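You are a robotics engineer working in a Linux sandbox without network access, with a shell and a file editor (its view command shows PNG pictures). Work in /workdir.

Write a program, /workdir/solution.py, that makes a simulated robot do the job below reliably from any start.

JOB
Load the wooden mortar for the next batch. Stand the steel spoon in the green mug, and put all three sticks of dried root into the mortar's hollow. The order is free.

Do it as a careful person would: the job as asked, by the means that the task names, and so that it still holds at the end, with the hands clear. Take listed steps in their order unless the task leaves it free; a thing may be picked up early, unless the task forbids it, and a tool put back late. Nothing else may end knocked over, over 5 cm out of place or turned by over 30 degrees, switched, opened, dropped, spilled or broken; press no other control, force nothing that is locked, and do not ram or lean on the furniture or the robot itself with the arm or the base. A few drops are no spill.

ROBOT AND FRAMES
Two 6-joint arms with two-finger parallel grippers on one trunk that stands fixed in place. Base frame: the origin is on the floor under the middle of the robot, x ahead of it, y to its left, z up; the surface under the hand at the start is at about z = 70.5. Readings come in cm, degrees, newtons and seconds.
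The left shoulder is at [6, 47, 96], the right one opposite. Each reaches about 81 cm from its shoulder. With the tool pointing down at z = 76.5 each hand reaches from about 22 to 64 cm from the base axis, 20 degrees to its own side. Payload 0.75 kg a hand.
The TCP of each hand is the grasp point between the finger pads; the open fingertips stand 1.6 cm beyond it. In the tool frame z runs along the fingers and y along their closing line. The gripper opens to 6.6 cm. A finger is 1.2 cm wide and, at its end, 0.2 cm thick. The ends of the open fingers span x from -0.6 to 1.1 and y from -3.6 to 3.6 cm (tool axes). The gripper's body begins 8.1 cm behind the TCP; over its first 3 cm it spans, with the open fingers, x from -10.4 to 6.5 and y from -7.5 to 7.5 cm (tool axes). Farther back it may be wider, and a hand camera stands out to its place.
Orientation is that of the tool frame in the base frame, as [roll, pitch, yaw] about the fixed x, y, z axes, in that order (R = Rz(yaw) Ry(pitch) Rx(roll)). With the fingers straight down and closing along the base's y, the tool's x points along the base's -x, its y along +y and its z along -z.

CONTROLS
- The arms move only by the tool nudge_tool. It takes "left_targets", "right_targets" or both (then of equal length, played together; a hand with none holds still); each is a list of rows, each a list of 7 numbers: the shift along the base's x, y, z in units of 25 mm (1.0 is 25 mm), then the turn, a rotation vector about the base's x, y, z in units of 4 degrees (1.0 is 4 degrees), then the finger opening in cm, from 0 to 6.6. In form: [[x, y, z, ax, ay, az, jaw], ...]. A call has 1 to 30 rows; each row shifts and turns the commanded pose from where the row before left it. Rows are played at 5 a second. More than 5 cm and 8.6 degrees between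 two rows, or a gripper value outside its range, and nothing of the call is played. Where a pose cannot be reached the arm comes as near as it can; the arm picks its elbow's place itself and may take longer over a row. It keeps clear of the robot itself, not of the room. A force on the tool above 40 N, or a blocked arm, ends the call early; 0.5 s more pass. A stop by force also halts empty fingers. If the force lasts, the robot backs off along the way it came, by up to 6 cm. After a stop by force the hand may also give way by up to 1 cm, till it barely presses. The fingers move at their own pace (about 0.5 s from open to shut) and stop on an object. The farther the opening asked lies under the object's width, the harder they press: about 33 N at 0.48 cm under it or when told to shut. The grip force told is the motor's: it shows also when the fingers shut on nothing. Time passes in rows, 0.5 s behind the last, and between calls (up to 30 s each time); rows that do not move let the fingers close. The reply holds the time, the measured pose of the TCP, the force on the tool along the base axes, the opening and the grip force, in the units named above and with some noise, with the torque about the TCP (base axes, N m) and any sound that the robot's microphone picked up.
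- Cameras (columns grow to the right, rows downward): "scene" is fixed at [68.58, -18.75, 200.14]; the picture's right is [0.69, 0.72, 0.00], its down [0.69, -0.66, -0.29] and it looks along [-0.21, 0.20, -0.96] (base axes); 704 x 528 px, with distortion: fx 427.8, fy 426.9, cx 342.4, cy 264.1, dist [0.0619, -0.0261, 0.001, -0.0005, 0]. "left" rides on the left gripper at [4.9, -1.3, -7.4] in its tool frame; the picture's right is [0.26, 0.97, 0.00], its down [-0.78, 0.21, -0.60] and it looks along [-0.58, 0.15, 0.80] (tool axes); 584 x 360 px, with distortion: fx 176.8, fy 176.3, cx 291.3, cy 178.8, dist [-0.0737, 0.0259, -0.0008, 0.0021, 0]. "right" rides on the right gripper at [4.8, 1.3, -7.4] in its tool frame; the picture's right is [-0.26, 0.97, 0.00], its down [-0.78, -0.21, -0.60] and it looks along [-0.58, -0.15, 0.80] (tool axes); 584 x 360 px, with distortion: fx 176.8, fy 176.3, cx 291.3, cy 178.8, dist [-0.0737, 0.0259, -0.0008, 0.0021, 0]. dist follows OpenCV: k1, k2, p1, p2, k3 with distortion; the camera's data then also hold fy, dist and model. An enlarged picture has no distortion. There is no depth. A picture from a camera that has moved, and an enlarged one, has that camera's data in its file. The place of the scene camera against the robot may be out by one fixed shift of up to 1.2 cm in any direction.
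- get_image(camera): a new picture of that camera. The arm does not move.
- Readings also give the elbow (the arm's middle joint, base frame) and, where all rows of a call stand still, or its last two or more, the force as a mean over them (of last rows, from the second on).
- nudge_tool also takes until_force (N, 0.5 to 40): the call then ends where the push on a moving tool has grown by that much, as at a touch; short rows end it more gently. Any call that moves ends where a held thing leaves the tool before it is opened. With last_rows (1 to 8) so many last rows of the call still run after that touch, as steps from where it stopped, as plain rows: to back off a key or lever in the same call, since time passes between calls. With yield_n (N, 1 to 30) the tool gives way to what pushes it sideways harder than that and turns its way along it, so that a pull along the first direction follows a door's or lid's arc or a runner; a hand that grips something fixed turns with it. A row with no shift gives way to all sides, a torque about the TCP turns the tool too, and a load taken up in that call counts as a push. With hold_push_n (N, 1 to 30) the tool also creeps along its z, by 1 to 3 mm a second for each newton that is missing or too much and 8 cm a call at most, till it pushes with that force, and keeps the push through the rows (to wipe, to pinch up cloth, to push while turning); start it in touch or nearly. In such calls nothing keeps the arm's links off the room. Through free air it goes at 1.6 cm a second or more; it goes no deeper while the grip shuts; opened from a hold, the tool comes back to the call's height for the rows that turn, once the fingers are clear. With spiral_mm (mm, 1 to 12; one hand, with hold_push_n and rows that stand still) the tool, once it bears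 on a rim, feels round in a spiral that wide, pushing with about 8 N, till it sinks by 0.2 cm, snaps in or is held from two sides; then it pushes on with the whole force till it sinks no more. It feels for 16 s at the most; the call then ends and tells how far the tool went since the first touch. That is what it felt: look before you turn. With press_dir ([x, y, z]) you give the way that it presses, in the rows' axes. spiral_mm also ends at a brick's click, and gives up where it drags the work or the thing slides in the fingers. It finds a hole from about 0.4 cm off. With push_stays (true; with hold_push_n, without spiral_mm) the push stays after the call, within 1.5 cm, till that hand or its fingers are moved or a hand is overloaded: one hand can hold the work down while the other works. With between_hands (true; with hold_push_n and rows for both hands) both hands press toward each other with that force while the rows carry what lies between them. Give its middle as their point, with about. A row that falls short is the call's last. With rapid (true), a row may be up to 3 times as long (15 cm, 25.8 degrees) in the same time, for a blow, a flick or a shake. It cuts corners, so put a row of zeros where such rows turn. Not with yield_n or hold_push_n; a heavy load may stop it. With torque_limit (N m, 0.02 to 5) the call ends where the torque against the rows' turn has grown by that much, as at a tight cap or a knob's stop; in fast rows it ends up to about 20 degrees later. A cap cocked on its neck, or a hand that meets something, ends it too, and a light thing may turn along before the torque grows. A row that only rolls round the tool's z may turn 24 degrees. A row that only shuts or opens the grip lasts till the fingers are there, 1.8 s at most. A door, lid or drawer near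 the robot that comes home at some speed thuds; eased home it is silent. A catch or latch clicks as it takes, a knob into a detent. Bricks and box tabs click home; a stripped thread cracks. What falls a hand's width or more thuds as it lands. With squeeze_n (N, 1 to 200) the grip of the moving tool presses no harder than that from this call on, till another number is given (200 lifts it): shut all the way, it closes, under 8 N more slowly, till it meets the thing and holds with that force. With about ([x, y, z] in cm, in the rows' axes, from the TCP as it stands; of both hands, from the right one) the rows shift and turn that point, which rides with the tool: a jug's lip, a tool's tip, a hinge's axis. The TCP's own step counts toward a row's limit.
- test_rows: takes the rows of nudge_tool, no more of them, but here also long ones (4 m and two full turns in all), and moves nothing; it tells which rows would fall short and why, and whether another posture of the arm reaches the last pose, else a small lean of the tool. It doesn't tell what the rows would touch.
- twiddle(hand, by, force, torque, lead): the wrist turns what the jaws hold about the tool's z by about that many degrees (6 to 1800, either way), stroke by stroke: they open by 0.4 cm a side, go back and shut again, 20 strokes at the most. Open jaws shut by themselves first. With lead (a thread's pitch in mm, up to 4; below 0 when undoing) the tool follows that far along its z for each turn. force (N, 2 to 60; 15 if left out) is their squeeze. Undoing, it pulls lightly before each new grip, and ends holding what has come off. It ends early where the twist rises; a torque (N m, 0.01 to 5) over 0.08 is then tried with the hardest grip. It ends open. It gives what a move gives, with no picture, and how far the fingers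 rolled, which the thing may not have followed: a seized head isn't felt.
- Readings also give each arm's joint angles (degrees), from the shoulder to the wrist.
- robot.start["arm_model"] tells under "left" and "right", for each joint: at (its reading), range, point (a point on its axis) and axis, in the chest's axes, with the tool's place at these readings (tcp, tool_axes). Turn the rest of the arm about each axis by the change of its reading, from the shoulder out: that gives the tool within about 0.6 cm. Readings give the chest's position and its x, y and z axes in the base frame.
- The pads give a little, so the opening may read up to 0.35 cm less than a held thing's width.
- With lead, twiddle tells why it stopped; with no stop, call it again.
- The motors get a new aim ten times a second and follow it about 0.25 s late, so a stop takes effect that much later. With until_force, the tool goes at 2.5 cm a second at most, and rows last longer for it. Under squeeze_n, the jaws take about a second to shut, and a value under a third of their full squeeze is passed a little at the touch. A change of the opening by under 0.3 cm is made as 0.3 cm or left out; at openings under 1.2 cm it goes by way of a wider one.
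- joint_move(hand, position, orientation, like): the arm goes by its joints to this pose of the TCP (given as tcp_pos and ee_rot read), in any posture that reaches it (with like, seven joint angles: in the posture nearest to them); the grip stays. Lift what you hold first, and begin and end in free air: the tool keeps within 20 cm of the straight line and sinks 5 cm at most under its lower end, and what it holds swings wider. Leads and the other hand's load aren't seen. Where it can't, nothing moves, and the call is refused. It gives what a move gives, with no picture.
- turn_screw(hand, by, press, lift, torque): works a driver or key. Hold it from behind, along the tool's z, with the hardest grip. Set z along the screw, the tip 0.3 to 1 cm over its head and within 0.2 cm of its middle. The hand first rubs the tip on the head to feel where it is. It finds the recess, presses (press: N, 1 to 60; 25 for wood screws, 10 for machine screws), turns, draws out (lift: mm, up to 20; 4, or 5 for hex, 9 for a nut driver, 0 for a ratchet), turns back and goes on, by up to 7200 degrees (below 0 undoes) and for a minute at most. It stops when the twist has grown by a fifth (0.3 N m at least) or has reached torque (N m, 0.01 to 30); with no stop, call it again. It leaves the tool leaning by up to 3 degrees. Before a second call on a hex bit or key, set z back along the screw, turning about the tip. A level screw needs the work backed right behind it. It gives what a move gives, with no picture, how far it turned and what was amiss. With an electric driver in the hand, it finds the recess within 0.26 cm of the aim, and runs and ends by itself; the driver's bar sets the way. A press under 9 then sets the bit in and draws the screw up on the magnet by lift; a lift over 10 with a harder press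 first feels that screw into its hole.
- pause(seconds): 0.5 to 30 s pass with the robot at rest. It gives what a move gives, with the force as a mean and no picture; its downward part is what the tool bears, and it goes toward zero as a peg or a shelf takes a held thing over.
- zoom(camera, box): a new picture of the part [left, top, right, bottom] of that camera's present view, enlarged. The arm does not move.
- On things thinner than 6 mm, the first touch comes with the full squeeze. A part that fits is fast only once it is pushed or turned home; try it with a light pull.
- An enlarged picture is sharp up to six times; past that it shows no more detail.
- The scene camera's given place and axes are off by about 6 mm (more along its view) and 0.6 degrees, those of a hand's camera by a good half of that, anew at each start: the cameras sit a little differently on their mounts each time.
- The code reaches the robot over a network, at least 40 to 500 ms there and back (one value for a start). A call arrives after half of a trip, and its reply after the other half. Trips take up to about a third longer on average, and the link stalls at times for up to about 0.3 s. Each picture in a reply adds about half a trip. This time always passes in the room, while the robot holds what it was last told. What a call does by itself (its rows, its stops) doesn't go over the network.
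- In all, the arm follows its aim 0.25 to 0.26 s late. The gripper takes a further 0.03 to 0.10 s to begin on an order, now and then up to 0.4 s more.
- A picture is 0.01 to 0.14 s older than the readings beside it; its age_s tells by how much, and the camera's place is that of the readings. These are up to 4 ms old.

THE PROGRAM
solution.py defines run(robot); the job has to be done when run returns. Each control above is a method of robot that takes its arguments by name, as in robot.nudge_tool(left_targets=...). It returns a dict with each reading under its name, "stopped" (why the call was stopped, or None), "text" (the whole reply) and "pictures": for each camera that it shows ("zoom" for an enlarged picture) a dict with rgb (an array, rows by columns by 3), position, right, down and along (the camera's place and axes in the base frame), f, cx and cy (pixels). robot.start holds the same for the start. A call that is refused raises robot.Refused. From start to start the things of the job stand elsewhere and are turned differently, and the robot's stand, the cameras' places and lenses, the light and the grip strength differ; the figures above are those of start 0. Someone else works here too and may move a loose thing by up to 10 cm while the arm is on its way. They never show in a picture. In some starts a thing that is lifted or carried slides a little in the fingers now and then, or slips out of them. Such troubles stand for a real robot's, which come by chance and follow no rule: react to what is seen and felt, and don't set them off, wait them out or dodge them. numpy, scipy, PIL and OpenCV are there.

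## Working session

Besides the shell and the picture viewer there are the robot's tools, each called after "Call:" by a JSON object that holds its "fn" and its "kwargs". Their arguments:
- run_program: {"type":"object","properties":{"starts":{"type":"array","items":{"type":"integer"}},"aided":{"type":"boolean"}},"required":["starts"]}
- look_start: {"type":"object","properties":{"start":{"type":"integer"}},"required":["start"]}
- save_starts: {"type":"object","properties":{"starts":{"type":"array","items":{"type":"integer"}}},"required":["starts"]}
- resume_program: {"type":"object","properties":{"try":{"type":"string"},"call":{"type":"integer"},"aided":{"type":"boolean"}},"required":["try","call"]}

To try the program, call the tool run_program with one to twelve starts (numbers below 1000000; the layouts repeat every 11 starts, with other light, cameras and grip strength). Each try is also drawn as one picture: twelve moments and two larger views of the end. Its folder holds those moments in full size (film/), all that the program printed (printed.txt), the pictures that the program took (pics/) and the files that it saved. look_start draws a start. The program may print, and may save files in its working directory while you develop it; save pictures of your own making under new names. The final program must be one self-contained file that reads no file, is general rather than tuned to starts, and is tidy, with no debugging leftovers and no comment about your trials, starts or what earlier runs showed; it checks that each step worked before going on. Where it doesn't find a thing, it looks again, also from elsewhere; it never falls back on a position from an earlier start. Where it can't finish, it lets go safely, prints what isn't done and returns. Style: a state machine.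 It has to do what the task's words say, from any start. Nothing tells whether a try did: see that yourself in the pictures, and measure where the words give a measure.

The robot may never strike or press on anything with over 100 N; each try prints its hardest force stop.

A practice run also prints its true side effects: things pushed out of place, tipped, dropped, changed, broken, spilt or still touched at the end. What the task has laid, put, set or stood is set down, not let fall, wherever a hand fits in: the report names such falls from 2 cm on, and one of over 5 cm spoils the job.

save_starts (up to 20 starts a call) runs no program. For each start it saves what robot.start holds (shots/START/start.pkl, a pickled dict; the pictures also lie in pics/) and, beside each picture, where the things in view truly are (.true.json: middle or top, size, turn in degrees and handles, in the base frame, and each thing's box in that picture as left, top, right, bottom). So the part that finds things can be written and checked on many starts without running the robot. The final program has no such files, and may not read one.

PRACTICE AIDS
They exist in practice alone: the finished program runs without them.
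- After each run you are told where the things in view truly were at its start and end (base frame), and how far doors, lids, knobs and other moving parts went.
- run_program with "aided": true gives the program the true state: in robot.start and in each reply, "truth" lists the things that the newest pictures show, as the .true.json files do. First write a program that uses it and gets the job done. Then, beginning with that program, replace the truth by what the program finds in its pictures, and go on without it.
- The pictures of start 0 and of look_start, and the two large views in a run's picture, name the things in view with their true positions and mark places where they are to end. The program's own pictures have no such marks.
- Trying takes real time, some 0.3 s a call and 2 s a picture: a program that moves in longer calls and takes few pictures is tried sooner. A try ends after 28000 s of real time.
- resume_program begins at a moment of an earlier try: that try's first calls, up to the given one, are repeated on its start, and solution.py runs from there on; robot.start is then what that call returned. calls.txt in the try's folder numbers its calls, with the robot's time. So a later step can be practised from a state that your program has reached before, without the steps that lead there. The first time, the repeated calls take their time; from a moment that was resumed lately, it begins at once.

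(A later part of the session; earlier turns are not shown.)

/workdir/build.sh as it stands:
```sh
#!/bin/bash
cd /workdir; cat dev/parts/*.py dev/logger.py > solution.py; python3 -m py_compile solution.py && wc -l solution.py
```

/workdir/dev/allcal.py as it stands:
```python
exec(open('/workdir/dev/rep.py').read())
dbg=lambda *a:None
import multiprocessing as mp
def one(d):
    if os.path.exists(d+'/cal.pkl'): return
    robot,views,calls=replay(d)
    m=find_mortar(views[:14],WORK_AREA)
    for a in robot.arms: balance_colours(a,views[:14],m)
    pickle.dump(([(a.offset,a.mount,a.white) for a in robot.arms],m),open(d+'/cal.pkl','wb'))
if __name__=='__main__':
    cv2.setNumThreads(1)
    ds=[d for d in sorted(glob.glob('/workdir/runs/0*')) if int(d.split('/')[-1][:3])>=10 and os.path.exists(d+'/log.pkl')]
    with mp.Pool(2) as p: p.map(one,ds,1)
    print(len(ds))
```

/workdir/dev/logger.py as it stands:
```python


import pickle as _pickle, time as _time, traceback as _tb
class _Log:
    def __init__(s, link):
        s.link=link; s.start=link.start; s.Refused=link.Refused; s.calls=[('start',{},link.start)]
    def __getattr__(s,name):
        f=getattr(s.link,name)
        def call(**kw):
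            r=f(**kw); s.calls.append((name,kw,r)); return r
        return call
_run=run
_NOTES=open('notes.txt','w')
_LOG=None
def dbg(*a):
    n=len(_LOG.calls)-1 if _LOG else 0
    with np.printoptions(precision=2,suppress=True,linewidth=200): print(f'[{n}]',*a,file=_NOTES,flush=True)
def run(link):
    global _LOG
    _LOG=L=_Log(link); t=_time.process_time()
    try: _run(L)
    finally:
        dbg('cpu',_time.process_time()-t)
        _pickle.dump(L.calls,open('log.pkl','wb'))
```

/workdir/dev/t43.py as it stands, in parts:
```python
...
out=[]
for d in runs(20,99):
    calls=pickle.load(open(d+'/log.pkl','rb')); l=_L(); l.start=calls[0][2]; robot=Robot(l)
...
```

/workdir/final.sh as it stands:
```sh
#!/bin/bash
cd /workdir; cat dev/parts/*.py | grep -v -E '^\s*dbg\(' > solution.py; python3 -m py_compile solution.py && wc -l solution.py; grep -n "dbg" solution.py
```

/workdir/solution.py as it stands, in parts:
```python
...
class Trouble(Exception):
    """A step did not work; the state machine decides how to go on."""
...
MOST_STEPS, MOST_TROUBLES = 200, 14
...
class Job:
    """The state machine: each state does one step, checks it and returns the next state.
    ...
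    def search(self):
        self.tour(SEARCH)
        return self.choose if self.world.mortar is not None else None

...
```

Call:
{"fn": "run_program", "kwargs": {"starts": [48,60,65,82,56,91], "aided": true}}

```text
start 48: the program ran to its end; ended at 71 s after 45 calls; force stops 0; side effects: none; picture: runs/032_start48/film.png
truly, at the start (base frame, cm): steel spoon middle [51.3, -16.4, 83.8], turned -80.0 degrees; mug middle [46.6, -43.5, 75.2], turned 62.0 degrees; phone stand middle [81.0, 73.0, 89.5], turned -10.0 degrees; stick of dried root middle [38.8, 26.5, 71.6], turned 29.0 degrees; wooden mortar middle [40.4, -8.6, 76.7], turned -80.0 degrees; stick of dried root middle [47.1, 24.0, 71.7], turned -90.0 degrees; stick of dried root middle [43.3, 42.1, 71.6], turned 104.0 degrees
truly, at the end (base frame, cm): steel spoon middle [45.8, -42.3, 78.8], turned -77.0 degrees; mug middle [46.6, -43.5, 75.2], turned 62.0 degrees; phone stand middle [81.0, 73.0, 89.5], turned -10.0 degrees; stick of dried root middle [38.8, 26.5, 71.6], turned 29.0 degrees; wooden mortar middle [40.4, -8.6, 76.7], turned -80.0 degrees; stick of dried root middle [47.1, 24.0, 71.7], turned -90.0 degrees; stick of dried root middle [43.3, 42.1, 71.6], turned 104.0 degrees; flat brush middle [63.5, -42.5, 71.3], turned -62.0 degrees; bristles of the flat brush middle [69.0, -53.0, 71.3], turned to 1.3 degrees (shut -45.0, open 45.0); blue pail middle [68.3, 45.3, 80.4], turned -90.0 degrees
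truly, parts that move: bristles of the flat brush turns from -45 (shut) to 45 (open) degrees: 1.3 at the start, 1.3 to 1.3 on the way, 1.3 at the end
Not done: only 0 of the sticks are in the hollow

start 60: the program ran to its end; ended at 138 s after 83 calls; force stops 0; side effects: none; picture: runs/032_start60/film.png
truly, at the start (base frame, cm): steel spoon middle [49.8, -13.6, 83.8], turned -8.0 degrees; mug middle [44.9, -51.3, 75.2], turned -141.0 degrees; phone stand middle [83.3, 66.4, 89.5], turned -21.0 degrees; stick of dried root middle [39.1, 14.6, 71.6], turned -53.0 degrees; wooden mortar middle [39.0, -21.4, 76.7], turned -9.0 degrees; stick of dried root middle [50.3, 14.1, 71.7], turned 89.0 degrees; stick of dried root middle [46.5, 27.3, 71.6], turned 70.0 degrees
truly, at the end (base frame, cm): steel spoon middle [47.3, -47.7, 78.7], turned -110.0 degrees; mug middle [44.9, -51.3, 75.2], turned -141.0 degrees; phone stand middle [83.3, 66.4, 89.5], turned -21.0 degrees; stick of dried root middle [39.1, 14.6, 71.6], turned -53.0 degrees; wooden mortar middle [39.0, -21.4, 76.7], turned -9.0 degrees; stick of dried root middle [50.3, 14.1, 71.7], turned 89.0 degrees; stick of dried root middle [46.5, 27.3, 71.6], turned 70.0 degrees; flat brush middle [63.5, -52.5, 71.3], turned -62.0 degrees; bristles of the flat brush middle [69.0, -63.0, 71.3], turned to 1.3 degrees (shut -45.0, open 45.0); blue pail middle [68.3, 35.3, 80.4], turned -90.0 degrees
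truly, parts that move: bristles of the flat brush turns from -45 (shut) to 45 (open) degrees: 1.3 at the start, 1.3 to 1.3 on the way, 1.3 at the end
Not done: only 0 of the sticks are in the hollow

start 65: the program ran to its end; ended at 157 s after 85 calls; force stops 0; side effects: none; picture: runs/032_start65/film.png
truly, at the start (base frame, cm): steel spoon middle [44.2, -14.2, 83.8], turned -88.0 degrees; mug middle [34.3, -44.0, 75.2], turned -65.0 degrees; phone stand middle [88.2, 56.9, 89.5], turned -143.0 degrees; stick of dried root middle [30.0, 23.2, 71.6], turned 63.0 degrees; wooden mortar middle [34.5, -5.1, 76.7], turned -88.0 degrees; stick of dried root middle [44.1, 25.0, 71.7], turned -75.0 degrees; stick of dried root middle [38.6, 33.3, 71.6], turned 1.0 degrees
truly, at the end (base frame, cm): steel spoon middle [34.7, -44.8, 78.8], turned 116.0 degrees; mug middle [34.3, -44.0, 75.2], turned -65.0 degrees; phone stand middle [88.2, 56.9, 89.5], turned -143.0 degrees; stick of dried root middle [30.0, 23.2, 71.6], turned 63.0 degrees; wooden mortar middle [34.5, -5.1, 76.7], turned -88.0 degrees; stick of dried root middle [44.1, 25.0, 71.7], turned -75.0 degrees; stick of dried root middle [38.6, 33.3, 71.6], turned 1.0 degrees; flat brush middle [58.5, -42.5, 71.3], turned -62.0 degrees; blue pail middle [63.3, 45.3, 80.4], turned -90.0 degrees; bristles of the flat brush middle [64.0, -53.0, 71.3], turned to 1.3 degrees (shut -45.0, open 45.0)
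truly, parts that move: bristles of the flat brush turns from -45 (shut) to 45 (open) degrees: 1.3 at the start, 1.3 to 1.3 on the way, 1.3 at the end
Not done: only 0 of the sticks are in the hollow

start 82: the program ran to its end; ended at 108 s after 64 calls; force stops 0; side effects: none; picture: runs/032_start82/film.png
truly, at the start (base frame, cm): steel spoon middle [49.8, -13.6, 83.8], turned -8.0 degrees; mug middle [44.9, -51.3, 75.2], turned -141.0 degrees; phone stand middle [83.3, 66.4, 89.5], turned -21.0 degrees; stick of dried root middle [39.1, 14.6, 71.6], turned -53.0 degrees; wooden mortar middle [39.0, -21.4, 76.7], turned -9.0 degrees; stick of dried root middle [50.3, 14.1, 71.7], turned 89.0 degrees; stick of dried root middle [46.5, 27.3, 71.6], turned 70.0 degrees
truly, at the end (base frame, cm): steel spoon middle [46.6, -52.9, 78.8], turned 99.0 degrees; mug middle [44.9, -51.3, 75.2], turned -141.0 degrees; phone stand middle [83.3, 66.4, 89.5], turned -21.0 degrees; stick of dried root middle [39.1, 14.6, 71.6], turned -53.0 degrees; wooden mortar middle [39.0, -21.4, 76.7], turned -9.0 degrees; stick of dried root middle [50.3, 14.1, 71.7], turned 89.0 degrees; stick of dried root middle [46.5, 27.3, 71.6], turned 70.0 degrees; flat brush middle [63.5, -52.5, 71.3], turned -62.0 degrees; bristles of the flat brush middle [69.0, -63.0, 71.3], turned to 1.3 degrees (shut -45.0, open 45.0); blue pail middle [68.3, 35.3, 80.4], turned -90.0 degrees; lilac basin middle [85.5, -43.5, 75.6], turned -90.0 degrees
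truly, parts that move: bristles of the flat brush turns from -45 (shut) to 45 (open) degrees: 1.3 at the start, 1.3 to 1.3 on the way, 1.3 at the end
Not done: only 0 of the sticks are in the hollow

start 56: the program ran to its end; ended at 103 s after 64 calls; force stops 0; side effects: none; picture: runs/032_start56/film.png
truly, at the start (base frame, cm): steel spoon middle [43.3, -22.1, 83.8], turned -133.0 degrees; mug middle [38.7, -42.8, 75.2], turned -103.0 degrees; phone stand middle [83.9, 78.5, 89.5], turned -5.0 degrees; stick of dried root middle [37.6, 25.9, 71.6], turned 129.0 degrees; wooden mortar middle [42.9, -8.7, 76.7], turned -133.0 degrees; stick of dried root middle [47.3, 28.2, 71.7], turned 61.0 degrees; stick of dried root middle [39.3, 36.9, 71.6], turned -179.0 degrees
truly, at the end (base frame, cm): steel spoon middle [37.9, -38.6, 78.8], turned -66.0 degrees; mug middle [38.7, -42.8, 75.2], turned -103.0 degrees; phone stand middle [83.9, 78.5, 89.5], turned -5.0 degrees; stick of dried root middle [37.6, 25.9, 71.6], turned 129.0 degrees; wooden mortar middle [42.9, -8.7, 76.7], turned -133.0 degrees; stick of dried root middle [47.3, 28.2, 71.7], turned 61.0 degrees; stick of dried root middle [39.3, 36.9, 71.6], turned -179.0 degrees; flat brush middle [63.5, -42.5, 71.3], turned -62.0 degrees; blue pail middle [68.3, 45.3, 80.4], turned -90.0 degrees
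truly, parts that move: bristles of the flat brush turns from -45 (shut) to 45 (open) degrees: 1.3 at the start, 1.3 to 1.3 on the way, 1.3 at the end
Not done: only 0 of the sticks are in the hollow

start 91: the program ran to its end; ended at 300 s after 150 calls; force stops 0; side effects: none; picture: runs/032_start91/film.png
truly, at the start (base frame, cm): steel spoon middle [51.1, 5.6, 83.8], turned 16.0 degrees; mug middle [41.3, -31.9, 75.2], turned -87.0 degrees; phone stand middle [94.8, 66.8, 89.5], turned 39.0 degrees; stick of dried root middle [44.1, 26.3, 71.6], turned -70.0 degrees; wooden mortar middle [44.4, -6.0, 76.7], turned 16.0 degrees; stick of dried root middle [50.8, 19.5, 71.7], turned 85.0 degrees; stick of dried root middle [44.7, 40.5, 71.6], turned -96.0 degrees
truly, at the end (base frame, cm): steel spoon middle [41.6, -27.5, 78.8], turned -99.0 degrees; mug middle [41.3, -31.9, 75.2], turned -86.0 degrees; phone stand middle [94.8, 66.8, 89.5], turned 39.0 degrees; stick of dried root middle [44.1, 26.3, 71.6], turned -70.0 degrees; wooden mortar middle [44.4, -6.0, 76.7], turned 16.0 degrees; stick of dried root middle [44.7, 40.5, 71.6], turned -96.0 degrees; flat brush middle [68.5, -47.5, 71.3], turned -62.0 degrees
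truly, parts that move: bristles of the flat brush turns from -45 (shut) to 45 (open) degrees: 1.3 at the start, 1.3 to 1.3 on the way, 1.3 at the end
grasp: stopped in row 5 (right hand): the held thing left the tool; the commanded pose is now the measured one
approach: the spoon is no longer where it was
Not done: only 0 of the sticks are in the hollow
```

```bash
cd /workdir; grep -c lay_down runs/032_*/notes.txt; cp -r dev/parts dev/parts_v13; ./final.sh; awk 'length>120' solution.py | head; python3 -m pyflakes solution.py 2>&1 | head; OMP_NUM_THREADS=1 timeout 400 python3 dev/allcal.py | tail -1; sed -i 's/runs(20,99)/runs(int(sys.argv[1]),99)/' dev/t43.py; OMP_NUM_THREADS=1 python3 dev/t43.py 28 | head -10
```

```text
runs/032_start48/notes.txt:0
runs/032_start56/notes.txt:1
runs/032_start60/notes.txt:2
runs/032_start65/notes.txt:2
runs/032_start82/notes.txt:1
runs/032_start91/notes.txt:2
1741 solution.py
python3.13: No module named pyflakes
162
49 [-0.94 -0.42  0.42  1.31  1.64  1.8 ]
1 [-0.94 -0.53 -0.25  0.49  0.74]
2 [-0.13 -0.07  1.    1.58  1.8 ]
3 [0.17 0.24 0.46 1.26 1.66]
1.80 031_start60 143 2 [-0.85  1.19 78.  ] [-1.56  2.46 76.2 ] 16.0 2.99
1.66 028_start69 265 3 [ 0.12  3.44 79.76] [ 0.57  3.52 78.1 ] 11.3 2.96
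1.63 029_start78 103 2 [ 0.05  0.4  79.53] [-0.4   1.18 77.9 ] 12.7 2.55
1.55 029_start77 127 2 [ 0.87 -1.38 78.05] [ 1.31 -1.86 76.5 ] 16.2 2.98
1.37 028_start82 192 2 [ 0.77 -1.35 78.07] [ 1.51 -2.2  76.7 ] 18.3 2.99
1.29 28_start103 105 3 [ 1.3   3.38 78.19] [ 1.48  2.64 76.9 ] 5.8 2.99
```

Call:
{"fn": "run_program", "kwargs": {"starts": [111,112,113,114,115,116,117,118,119,120,121,122]}}

```text
start 111: the program ran to its end; ended at 270 s after 154 calls; force stops 0; side effects: none; picture: runs/033_start111/film.png
truly, at the start (base frame, cm): steel spoon middle [43.3, -22.1, 83.8], turned -133.0 degrees; mug middle [38.7, -42.7, 75.2], turned -103.0 degrees; phone stand middle [83.9, 78.5, 89.5], turned -5.0 degrees; stick of dried root middle [37.6, 25.9, 71.6], turned 129.0 degrees; wooden mortar middle [42.9, -8.7, 76.7], turned -133.0 degrees; stick of dried root middle [47.3, 28.2, 71.7], turned 61.0 degrees; stick of dried root middle [39.3, 36.9, 71.6], turned -179.0 degrees
truly, at the end (base frame, cm): steel spoon middle [37.8, -38.6, 78.8], turned -57.0 degrees; mug middle [38.7, -42.7, 75.2], turned -103.0 degrees; phone stand middle [83.9, 78.5, 89.5], turned -5.0 degrees; stick of dried root middle [44.8, -5.8, 77.9], turned -34.0 degrees; wooden mortar middle [42.9, -8.7, 76.7], turned -133.0 degrees; stick of dried root middle [41.6, -8.1, 77.8], turned -54.0 degrees; stick of dried root middle [43.0, -9.1, 75.9], turned -134.0 degrees; blue pail middle [68.3, 45.3, 80.4], turned -90.0 degrees; white dosing cup middle [73.2, 41.4, 74.1], turned -90.0 degrees
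truly, parts that move: bristles of the flat brush turns from -45 (shut) to 45 (open) degrees: 1.3 at the start, 1.3 to 1.3 on the way, 1.3 at the end
Done.

start 112: the program ran to its end; ended at 199 s after 130 calls; force stops 0; side effects: none; picture: runs/033_start112/film.png
truly, at the start (base frame, cm): steel spoon middle [33.5, -1.2, 83.8], turned 179.0 degrees; mug middle [41.6, -32.3, 75.2], turned 52.0 degrees; phone stand middle [78.2, 72.7, 89.5], turned -19.0 degrees; stick of dried root middle [32.5, 36.8, 71.6], turned 175.0 degrees; wooden mortar middle [43.1, 8.1, 76.7], turned 179.0 degrees; stick of dried root middle [35.8, 25.3, 71.7], turned -168.0 degrees; stick of dried root middle [44.0, 47.2, 71.6], turned 86.0 degrees; blue pail middle [63.3, 45.3, 80.4], turned -90.0 degrees
truly, at the end (base frame, cm): steel spoon middle [39.8, -31.1, 78.8], turned -68.0 degrees; mug middle [41.6, -32.3, 75.2], turned 52.0 degrees; phone stand middle [78.2, 72.7, 89.5], turned -19.0 degrees; stick of dried root middle [43.7, 9.7, 76.5], turned 141.0 degrees; wooden mortar middle [43.1, 8.1, 76.7], turned 179.0 degrees; stick of dried root middle [43.1, 3.9, 77.7], turned -179.0 degrees; stick of dried root middle [41.7, 7.6, 76.1], turned -41.0 degrees; blue pail middle [63.3, 45.3, 80.4], turned -90.0 degrees; white dosing cup middle [68.2, 41.4, 74.1], turned -90.0 degrees
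truly, parts that move: bristles of the flat brush turns from -45 (shut) to 45 (open) degrees: 1.3 at the start, 1.3 to 1.3 on the way, 1.3 at the end
Done.

start 113: the program ran to its end; ended at 324 s after 186 calls; force stops 0; side effects: none; picture: runs/033_start113/film.png
truly, at the start (base frame, cm): steel spoon middle [51.1, 5.6, 83.8], turned 16.0 degrees; mug middle [41.3, -31.9, 75.2], turned -87.0 degrees; phone stand middle [94.8, 66.8, 89.5], turned 39.0 degrees; stick of dried root middle [44.1, 26.3, 71.6], turned -70.0 degrees; wooden mortar middle [44.4, -6.0, 76.7], turned 16.0 degrees; stick of dried root middle [50.8, 19.5, 71.7], turned 85.0 degrees; stick of dried root middle [44.7, 40.5, 71.6], turned -96.0 degrees
truly, at the end (base frame, cm): steel spoon middle [43.9, -30.4, 78.7], turned 174.0 degrees; mug middle [41.3, -31.9, 75.2], turned -87.0 degrees; phone stand middle [94.8, 66.8, 89.5], turned 39.0 degrees; stick of dried root middle [41.9, -4.7, 76.6], turned -132.0 degrees; wooden mortar middle [44.4, -6.0, 76.7], turned 16.0 degrees; stick of dried root middle [46.1, -8.4, 76.8], turned 45.0 degrees; stick of dried root middle [44.4, -6.1, 76.0], turned -130.0 degrees; blue pail middle [73.3, 40.3, 80.4], turned -90.0 degrees
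truly, parts that move: bristles of the flat brush turns from -45 (shut) to 45 (open) degrees: 1.3 at the start, 1.3 to 1.3 on the way, 1.3 at the end
Done.

start 114: the program ran to its end; ended at 240 s after 138 calls; force stops 0; side effects: none; picture: runs/033_start114/film.png
truly, at the start (base frame, cm): steel spoon middle [51.3, -16.4, 83.8], turned -80.0 degrees; mug middle [46.6, -43.5, 75.2], turned 62.0 degrees; phone stand middle [81.0, 73.0, 89.5], turned -10.0 degrees; stick of dried root middle [38.8, 26.5, 71.6], turned 29.0 degrees; wooden mortar middle [40.4, -8.6, 76.7], turned -80.0 degrees; stick of dried root middle [47.1, 24.0, 71.7], turned -90.0 degrees; stick of dried root middle [43.3, 42.1, 71.6], turned 104.0 degrees
truly, at the end (base frame, cm): steel spoon middle [46.4, -47.7, 78.8], turned 101.0 degrees; mug middle [46.6, -43.5, 75.2], turned 62.0 degrees; phone stand middle [81.0, 73.0, 89.5], turned -10.0 degrees; stick of dried root middle [42.8, -7.2, 76.9], turned -59.0 degrees; wooden mortar middle [40.4, -8.6, 76.7], turned -80.0 degrees; stick of dried root middle [38.0, -10.5, 76.8], turned 136.0 degrees; stick of dried root middle [40.2, -7.6, 76.2], turned 125.0 degrees; blue pail middle [68.3, 45.3, 80.4], turned -90.0 degrees; white dosing cup middle [73.2, 41.4, 74.1], turned -90.0 degrees
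truly, parts that move: bristles of the flat brush turns from -45 (shut) to 45 (open) degrees: 1.3 at the start, 1.3 to 1.3 on the way, 1.3 at the end
Done.

start 115: the program ran to its end; ended at 336 s after 189 calls; force stops 0; side effects: none; picture: runs/033_start115/film.png
truly, at the start (base frame, cm): steel spoon middle [49.8, -13.6, 83.8], turned -8.0 degrees; mug middle [44.9, -51.3, 75.2], turned -141.0 degrees; phone stand middle [83.3, 66.4, 89.5], turned -21.0 degrees; stick of dried root middle [39.1, 14.6, 71.6], turned -53.0 degrees; wooden mortar middle [39.0, -21.4, 76.7], turned -9.0 degrees; stick of dried root middle [50.3, 14.1, 71.7], turned 89.0 degrees; stick of dried root middle [46.5, 27.3, 71.6], turned 70.0 degrees
truly, at the end (base frame, cm): steel spoon middle [46.9, -47.6, 78.8], turned -103.0 degrees; mug middle [44.9, -51.3, 75.2], turned -141.0 degrees; phone stand middle [83.3, 66.4, 89.5], turned -21.0 degrees; stick of dried root middle [37.1, -20.0, 76.6], turned 34.0 degrees; wooden mortar middle [39.0, -21.4, 76.7], turned -9.0 degrees; stick of dried root middle [40.8, -24.0, 77.4], turned 42.0 degrees; stick of dried root middle [39.5, -21.9, 76.1], turned -139.0 degrees; blue pail middle [68.3, 35.3, 80.4], turned -90.0 degrees; white dosing cup middle [73.2, 31.4, 74.1], turned -90.0 degrees
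truly, parts that move: bristles of the flat brush turns from -45 (shut) to 45 (open) degrees: 1.3 at the start, 1.3 to 1.3 on the way, 1.3 at the end
Done.

start 116: the program ran to its end; ended at 399 s after 231 calls; force stops 0; side effects: none; picture: runs/033_start116/film.png
truly, at the start (base frame, cm): steel spoon middle [53.7, -18.8, 83.8], turned -85.0 degrees; mug middle [45.0, -37.6, 75.2], turned 7.0 degrees; phone stand middle [95.2, 63.9, 89.5], turned 139.0 degrees; stick of dried root middle [36.6, 14.0, 71.6], turned -10.0 degrees; wooden mortar middle [43.6, -10.1, 76.7], turned -85.0 degrees; stick of dried root middle [47.1, 14.0, 71.7], turned -90.0 degrees; stick of dried root middle [35.7, 33.7, 71.6], turned 78.0 degrees
truly, at the end (base frame, cm): steel spoon middle [42.9, -35.2, 78.8], turned -79.0 degrees; mug middle [45.0, -37.6, 75.2], turned 7.0 degrees; phone stand middle [95.2, 63.9, 89.5], turned 139.0 degrees; stick of dried root middle [42.2, -7.2, 76.5], turned 35.0 degrees; wooden mortar middle [43.6, -10.1, 76.7], turned -85.0 degrees; stick of dried root middle [45.8, -12.8, 76.6], turned -135.0 degrees; stick of dried root middle [43.6, -10.6, 76.0], turned 47.0 degrees; blue pail middle [68.3, 35.3, 80.4], turned -90.0 degrees; white dosing cup middle [73.2, 31.4, 74.1], turned -90.0 degrees
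truly, parts that move: bristles of the flat brush turns from -45 (shut) to 45 (open) degrees: 1.3 at the start, 1.3 to 1.3 on the way, 1.3 at the end
carry: stopped in row 8 (left hand): the held thing left the tool; the commanded pose is now the measured one
Done.

start 117: the program ran to its end; ended at 353 s after 188 calls; force stops 0; side effects: none; picture: runs/033_start117/film.png
truly, at the start (base frame, cm): steel spoon middle [38.9, -20.9, 83.8], turned -159.0 degrees; mug middle [46.2, -43.8, 75.2], turned -22.0 degrees; phone stand middle [88.8, 55.1, 89.5], turned -83.0 degrees; stick of dried root middle [35.0, 21.5, 71.6], turned 136.0 degrees; wooden mortar middle [44.5, -8.8, 76.7], turned -159.0 degrees; stick of dried root middle [47.9, 21.4, 71.7], turned 122.0 degrees; stick of dried root middle [40.2, 37.7, 71.6], turned 102.0 degrees
truly, at the end (base frame, cm): steel spoon middle [44.5, -45.8, 78.8], turned 92.0 degrees; mug middle [46.2, -43.8, 75.2], turned -22.0 degrees; phone stand middle [88.8, 55.1, 89.5], turned -83.0 degrees; stick of dried root middle [46.0, -11.8, 77.1], turned 44.0 degrees; wooden mortar middle [44.5, -8.8, 76.7], turned -159.0 degrees; stick of dried root middle [42.3, -7.8, 76.5], turned 50.0 degrees; stick of dried root middle [44.8, -9.5, 76.0], turned 48.0 degrees; blue pail middle [68.3, 40.3, 80.4], turned -90.0 degrees; white dosing cup middle [73.2, 36.4, 74.1], turned -90.0 degrees
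truly, parts that move: bristles of the flat brush turns from -45 (shut) to 45 (open) degrees: 1.3 at the start, 1.3 to 1.3 on the way, 1.3 at the end
Done.

start 118: the program ran to its end; ended at 362 s after 179 calls; force stops 0; side effects: none; picture: runs/033_start118/film.png
truly, at the start (base frame, cm): steel spoon middle [51.1, -3.6, 83.8], turned -5.0 degrees; mug middle [45.0, -38.4, 75.2], turned 84.0 degrees; phone stand middle [81.8, 81.5, 89.5], turned -80.0 degrees; stick of dried root middle [37.1, 19.2, 71.6], turned 69.0 degrees; wooden mortar middle [40.9, -12.1, 76.7], turned -5.0 degrees; stick of dried root middle [46.5, 25.8, 71.7], turned -140.0 degrees; stick of dried root middle [43.0, 40.9, 71.6], turned -105.0 degrees
truly, at the end (base frame, cm): steel spoon middle [44.4, -37.1, 79.2], turned -77.0 degrees; mug middle [45.0, -38.4, 75.2], turned 84.0 degrees; phone stand middle [81.8, 81.5, 89.5], turned -80.0 degrees; stick of dried root middle [39.5, -9.7, 76.8], turned 43.0 degrees; wooden mortar middle [40.9, -12.1, 76.7], turned -5.0 degrees; stick of dried root middle [43.0, -14.2, 77.2], turned 48.0 degrees; stick of dried root middle [41.0, -12.5, 76.0], turned 48.0 degrees; blue pail middle [68.3, 45.3, 80.4], turned -90.0 degrees; white dosing cup middle [73.2, 41.4, 74.1], turned -90.0 degrees
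truly, parts that move: bristles of the flat brush turns from -45 (shut) to 45 (open) degrees: 1.3 at the start, 1.3 to 1.3 on the way, 1.3 at the end
Done.

start 119: the program ran to its end; ended at 342 s after 190 calls; force stops 0; side effects: none; picture: runs/033_start119/film.png
truly, at the start (base frame, cm): steel spoon middle [34.6, -19.0, 83.8], turned -173.0 degrees; mug middle [37.6, -43.2, 75.2], turned -93.0 degrees; phone stand middle [76.9, 64.0, 89.5], turned 70.0 degrees; stick of dried root middle [39.1, 27.8, 71.6], turned 36.0 degrees; wooden mortar middle [43.0, -8.6, 76.7], turned -173.0 degrees; stick of dried root middle [47.0, 19.0, 71.7], turned -90.0 degrees; stick of dried root middle [48.9, 34.9, 71.6], turned -86.0 degrees
truly, at the end (base frame, cm): steel spoon middle [38.3, -44.8, 79.4], turned 100.0 degrees; mug middle [37.6, -43.2, 75.2], turned -93.0 degrees; phone stand middle [76.9, 64.0, 89.5], turned 70.0 degrees; stick of dried root middle [44.0, -7.4, 78.0], turned -75.0 degrees; wooden mortar middle [43.0, -8.6, 76.7], turned -173.0 degrees; stick of dried root middle [40.9, -8.2, 77.8], turned -74.0 degrees; stick of dried root middle [42.9, -8.9, 75.9], turned -127.0 degrees; blue pail middle [68.3, 40.3, 80.4], turned -90.0 degrees; white dosing cup middle [73.2, 36.4, 74.1], turned -90.0 degrees
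truly, parts that move: bristles of the flat brush turns from -45 (shut) to 45 (open) degrees: 1.3 at the start, 1.3 to 1.3 on the way, 1.3 at the end
grasp: stopped in row 4 (right hand): the held thing left the tool; the commanded pose is now the measured one
Done.

start 120: the program ran to its end; ended at 275 s after 168 calls; force stops 0; side effects: none; picture: runs/033_start120/film.png
truly, at the start (base frame, cm): steel spoon middle [44.2, -14.2, 83.8], turned -88.0 degrees; mug middle [34.3, -44.0, 75.2], turned -65.0 degrees; phone stand middle [88.2, 56.9, 89.5], turned -143.0 degrees; stick of dried root middle [30.0, 23.2, 71.6], turned 63.0 degrees; wooden mortar middle [34.5, -5.1, 76.7], turned -88.0 degrees; stick of dried root middle [44.1, 25.0, 71.7], turned -75.0 degrees; stick of dried root middle [38.6, 33.3, 71.6], turned 1.0 degrees; blue pail middle [63.3, 45.3, 80.4], turned -90.0 degrees
truly, at the end (base frame, cm): steel spoon middle [33.5, -45.1, 78.8], turned 86.0 degrees; mug middle [34.3, -44.0, 75.2], turned -65.0 degrees; phone stand middle [88.2, 56.9, 89.5], turned -143.0 degrees; stick of dried root middle [31.9, -7.0, 77.1], turned 127.0 degrees; wooden mortar middle [34.5, -5.1, 76.7], turned -88.0 degrees; stick of dried root middle [35.8, -5.5, 77.9], turned -67.0 degrees; stick of dried root middle [35.2, -3.9, 76.0], turned -24.0 degrees; blue pail middle [63.3, 45.3, 80.4], turned -90.0 degrees; white dosing cup middle [68.2, 41.4, 74.1], turned -90.0 degrees
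truly, parts that move: bristles of the flat brush turns from -45 (shut) to 45 (open) degrees: 1.3 at the start, 1.3 to 1.3 on the way, 1.3 at the end
grasp: stopped in row 5 (left hand): the held thing left the tool; the commanded pose is now the measured one
Done.

start 121: the program ran to its end; ended at 363 s after 181 calls; force stops 0; side effects: none; picture: runs/033_start121/film.png
truly, at the start (base frame, cm): steel spoon middle [42.7, -24.2, 83.8], turned -102.0 degrees; mug middle [40.3, -49.7, 75.2], turned -86.0 degrees; phone stand middle [77.0, 61.4, 89.5], turned 22.0 degrees; stick of dried root middle [28.7, 18.5, 71.6], turned -77.0 degrees; wooden mortar middle [35.5, -13.0, 76.7], turned -102.0 degrees; stick of dried root middle [42.0, 19.0, 71.7], turned -90.0 degrees; stick of dried root middle [38.3, 44.4, 71.6], turned -150.0 degrees
truly, at the end (base frame, cm): steel spoon middle [40.6, -50.6, 78.7], turned 99.0 degrees; mug middle [40.3, -49.7, 75.2], turned -86.0 degrees; phone stand middle [77.0, 61.4, 89.5], turned 22.0 degrees; stick of dried root middle [32.5, -13.1, 78.0], turned -69.0 degrees; wooden mortar middle [35.5, -13.0, 76.7], turned -102.0 degrees; stick of dried root middle [36.6, -10.9, 78.0], turned 128.0 degrees; stick of dried root middle [35.4, -13.2, 75.9], turned 49.0 degrees; blue pail middle [63.3, 40.3, 80.4], turned -90.0 degrees; white dosing cup middle [68.2, 36.4, 74.1], turned -90.0 degrees
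truly, parts that move: bristles of the flat brush turns from -45 (shut) to 45 (open) degrees: 1.3 at the start, 1.3 to 1.3 on the way, 1.3 at the end; upper pole of the phone stand slides from 0 (shut) to 200 (open) mm: -0 at the start, -0 to -0 on the way, -0 at the end
hover: the stick of root is no longer where it was
Done.

start 122: the program ran to its end; ended at 314 s after 159 calls; force stops 0; side effects: none; picture: runs/033_start122/film.png
truly, at the start (base frame, cm): steel spoon middle [43.3, -22.1, 83.8], turned -133.0 degrees; mug middle [38.7, -42.8, 75.2], turned -103.0 degrees; phone stand middle [83.9, 78.5, 89.5], turned -5.0 degrees; stick of dried root middle [37.6, 25.9, 71.6], turned 129.0 degrees; wooden mortar middle [42.9, -8.7, 76.7], turned -133.0 degrees; stick of dried root middle [47.3, 28.2, 71.7], turned 61.0 degrees; stick of dried root middle [39.3, 36.9, 71.6], turned -179.0 degrees
truly, at the end (base frame, cm): steel spoon middle [39.0, -43.7, 78.8], turned 79.0 degrees; mug middle [38.7, -42.8, 75.2], turned -103.0 degrees; phone stand middle [83.9, 78.5, 89.5], turned -5.0 degrees; stick of dried root middle [45.6, -7.4, 78.0], turned -53.0 degrees; wooden mortar middle [42.9, -8.7, 76.7], turned -133.0 degrees; stick of dried root middle [41.0, -8.5, 77.9], turned -57.0 degrees; stick of dried root middle [43.2, -9.2, 75.9], turned -135.0 degrees; blue pail middle [68.3, 45.3, 80.4], turned -90.0 degrees; white dosing cup middle [73.2, 41.4, 74.1], turned -90.0 degrees
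truly, parts that move: bristles of the flat brush turns from -45 (shut) to 45 (open) degrees: 1.3 at the start, 1.3 to 1.3 on the way, 1.3 at the end
Done.
```

```bash
cd /workdir; python3 dev/ends.py 033; cat dev/ends.py | head -20
```

```text
import sys,glob,cv2,numpy as np
ims=[]
for d in sorted(glob.glob(f'/workdir/runs/{sys.argv[1]}_*')):
    f=cv2.imread(d+'/film.png'); a=f[780:960,170:400]; b=f[600:800,740:1080]
    im=np.hstack([a,cv2.resize(b,(306,180),interpolation=cv2.INTER_AREA)]).copy(); cv2.putText(im,d.split('start')[1],(4,22),0,0.8,(255,255,255),2); ims.append(im)
ims+=[ims[0]*0]*(-len(ims)%3)
cv2.imwrite('/workdir/v/a.png',np.vstack([np.hstack(ims[i:i+3]) for i in range(0,len(ims),3)]))
```

View /workdir/v/a.png

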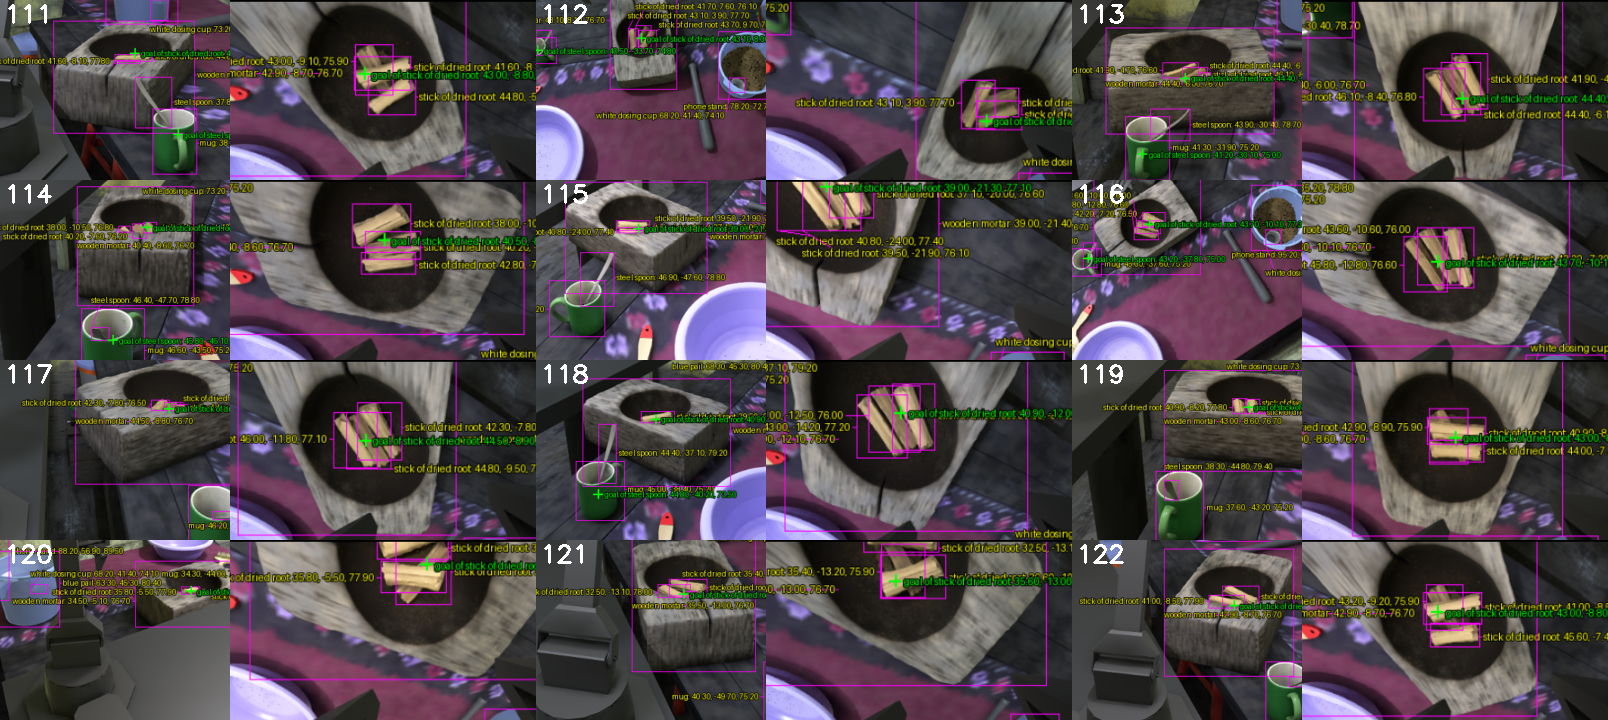

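```bash
cd /workdir; cp solution.py dev/solution_v13.py; python3 - <<'E'
import ast,re,collections
s=open('/workdir/solution.py').read(); t=ast.parse(s)
names=collections.Counter(re.findall(r'[A-Za-z_]\w*',s))
defs=[n.name for n in ast.walk(t) if isinstance(n,(ast.FunctionDef,ast.ClassDef))]+[x.id for n in t.body if isinstance(n,ast.Assign) for tg in n.targets for x in ast.walk(tg) if isinstance(x,ast.Name)]
print('unused',[d for d in defs if names[d]<2])
print([l for l in s.splitlines() if re.search(r'open\(|pickle|truth|trial|start \d|earlier|runs?\b.*show',l)])
E
grep -n "#" solution.py | grep -v -- "# --" ; ./build.sh; cat >> solution.py <<'E'

def _fail(self): raise Trouble("forced")
_carry=Job.carry
def carry(self):
    if not getattr(self,'x',0):
        self.x=1; self.troubles=MOST_TROUBLES+1
    raise Trouble("forced")
Job.carry=carry; Job.put_back=_fail
_ch=Job.choose
def choose(self):
    if self.robot.link.start['left_tcp_pos'][2]*100%2<1: self.world.spoon=None
    return _ch(self)
Job.choose=choose
E
```

```text
unused []
[]
101:PLAN_MARGIN, MOVE_MARGIN = 8.0, 1.0  # how far the joints keep from their limits at a goal, and on the way
102:FRICTION = np.array([0.12, 0.9, 0.35, 0.1, 0.15, 0.1])  # how far each joint trails its command
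257:# Cross sections of a finger in the tool's axes: z, lowest and highest x, inner and outer y beyond half the opening.
456:LARGEST_PATCH = 130.0  # square cm; all the sticks together cover less
457:TUBS = ((10.6, 90.2), (16.5, 80.5))  # radius and height of the rims of the pail and the basin
458:# The spoon from the end of its handle to the tip of its bowl: station, half width, height.
463:SPOON_ROLLS = (-14, 14, 180)  # it rests on either side of its bowl, or bowl down
465:HELD_SPREAD = (0.25, 0.15, 0.1, 5, 1, 2)  # how far the spoon may lie from its pose between the fingers
766:        # The brush is tan as well, but it has a red tip.
843:# Rail, motor, bracket, camera and wrist in the right tool's axes: lowest and highest corner.
1163:OVER_MUG = 11.0  # the spoon goes straight down by so much
1173:    stroke: tuple = None  # shift and turn of the hand, if it rakes
1296:BLOCKED = 1.2  # a hand that stays so far behind its way has met something
1297:BEARING = 12.0  # an upward force, in N, that friction does not explain
1447:# Places from which the hands look over the table, left and right together: x, y, z, yaw, pitch.
1646:            # A stick must not hang high over the hollow, so the look is taken on the way there.
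1665:        mover.grip(arm, 1.5)  # it topples between the fingers and cannot roll away
1786 solution.py
```

Call:
{"fn": "run_program", "kwargs": {"starts": [77,78,83], "aided": true}}

```text
start 77: the program ran to its end; ended at 70 s after 37 calls; force stops 0; side effects: none; picture: runs/034_start77/film.png
truly, at the start (base frame, cm): steel spoon middle [42.7, -24.2, 83.8], turned -102.0 degrees; mug middle [40.3, -49.7, 75.2], turned -86.0 degrees; phone stand middle [77.0, 61.4, 89.5], turned 22.0 degrees; stick of dried root middle [28.7, 18.5, 71.6], turned -77.0 degrees; wooden mortar middle [35.5, -13.0, 76.7], turned -102.0 degrees; stick of dried root middle [42.0, 19.0, 71.7], turned -90.0 degrees; stick of dried root middle [38.3, 44.4, 71.6], turned -150.0 degrees
truly, at the end (base frame, cm): steel spoon middle [42.7, -24.2, 83.8], turned -102.0 degrees; mug middle [40.3, -49.7, 75.2], turned -86.0 degrees; phone stand middle [77.0, 61.4, 89.5], turned 22.0 degrees; wooden mortar middle [35.5, -13.0, 76.7], turned -102.0 degrees; stick of dried root middle [42.0, 19.0, 71.7], turned -90.0 degrees; stick of dried root middle [38.6, 44.6, 71.6], turned -148.0 degrees; blue pail middle [63.3, 40.3, 80.4], turned -90.0 degrees; white dosing cup middle [68.2, 36.4, 74.1], turned -90.0 degrees; blue pail lid middle [31.6, 73.4, 55.3], turned -90.0 degrees; flat brush middle [58.5, -47.5, 71.3], turned -62.0 degrees; iron pestle middle [72.0, 21.5, 72.3], turned -90.0 degrees
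truly, parts that move: bristles of the flat brush turns from -45 (shut) to 45 (open) degrees: 1.3 at the start, 1.3 to 1.3 on the way, 1.3 at the end; upper pole of the phone stand slides from 0 (shut) to 200 (open) mm: -0 at the start, -0 to -0 on the way, -0 at the end; right leg of the small tripod turns from 0 (shut) to 40 (open) degrees: -0 at the start, -0 to -0 on the way, -0 at the end; left leg of the small tripod turns from 0 (shut) to 40 (open) degrees: 0 at the start, 0 to 0 on the way, 0 at the end
carry: forced
_fail: forced
_fail: forced
Not done: the spoon does not stand in the mug; only 0 of the sticks are in the hollow

start 78: the program ran to its end; ended at 71 s after 38 calls; force stops 0; side effects: none; picture: runs/034_start78/film.png
truly, at the start (base frame, cm): steel spoon middle [43.3, -22.1, 83.8], turned -133.0 degrees; mug middle [38.7, -42.8, 75.2], turned -103.0 degrees; phone stand middle [83.9, 78.5, 89.5], turned -5.0 degrees; stick of dried root middle [37.6, 25.9, 71.6], turned 129.0 degrees; wooden mortar middle [42.9, -8.7, 76.7], turned -133.0 degrees; stick of dried root middle [47.3, 28.2, 71.7], turned 61.0 degrees; stick of dried root middle [39.3, 36.9, 71.6], turned -179.0 degrees
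truly, at the end (base frame, cm): steel spoon middle [43.3, -22.1, 83.8], turned -133.0 degrees; mug middle [38.7, -42.8, 75.2], turned -103.0 degrees; phone stand middle [83.9, 78.5, 89.5], turned -5.0 degrees; stick of dried root middle [37.6, 25.9, 71.6], turned 129.0 degrees; wooden mortar middle [42.9, -8.7, 76.7], turned -133.0 degrees; stick of dried root middle [47.3, 28.2, 71.7], turned 61.0 degrees; stick of dried root middle [38.9, 36.4, 71.6], turned 179.0 degrees; blue pail middle [68.3, 45.3, 80.4], turned -90.0 degrees; white dosing cup middle [73.2, 41.4, 74.1], turned -90.0 degrees; iron pestle middle [77.0, 26.5, 72.3], turned -90.0 degrees
truly, parts that move: bristles of the flat brush turns from -45 (shut) to 45 (open) degrees: 1.3 at the start, 1.3 to 1.3 on the way, 1.3 at the end
carry: forced
_fail: forced
_fail: forced
Not done: the spoon does not stand in the mug; only 0 of the sticks are in the hollow

start 83: the program ran to its end; ended at 79 s after 37 calls; force stops 0; side effects: none; picture: runs/034_start83/film.png
truly, at the start (base frame, cm): steel spoon middle [53.7, -18.8, 83.8], turned -85.0 degrees; mug middle [45.0, -37.6, 75.2], turned 7.0 degrees; phone stand middle [95.2, 63.9, 89.5], turned 139.0 degrees; stick of dried root middle [36.6, 14.0, 71.6], turned -10.0 degrees; wooden mortar middle [43.6, -10.1, 76.7], turned -85.0 degrees; stick of dried root middle [47.0, 14.0, 71.7], turned -90.0 degrees; stick of dried root middle [35.7, 33.7, 71.6], turned 78.0 degrees
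truly, at the end (base frame, cm): steel spoon middle [53.7, -18.8, 83.8], turned -85.0 degrees; mug middle [45.0, -37.6, 75.2], turned 7.0 degrees; phone stand middle [95.2, 63.9, 89.5], turned 139.0 degrees; stick of dried root middle [36.6, 14.0, 71.6], turned -10.0 degrees; wooden mortar middle [43.6, -10.1, 76.7], turned -85.0 degrees; stick of dried root middle [47.0, 14.0, 71.7], turned -90.0 degrees; stick of dried root middle [36.1, 33.8, 71.6], turned 79.0 degrees; blue pail middle [68.3, 35.3, 80.4], turned -90.0 degrees; white dosing cup middle [73.2, 31.4, 74.1], turned -90.0 degrees; blue pail lid middle [36.6, 68.4, 55.3], turned -90.0 degrees
truly, parts that move: right leg of the small tripod turns from 0 (shut) to 40 (open) degrees: -0 at the start, -0 to -0 on the way, -0 at the end
carry: forced
_fail: forced
_fail: forced
Not done: the spoon does not stand in the mug; only 0 of the sticks are in the hollow
```

```bash
cd /workdir; ./final.sh; cmp solution.py dev/solution_v13.py && echo same
```

```text
1741 solution.py
same
```

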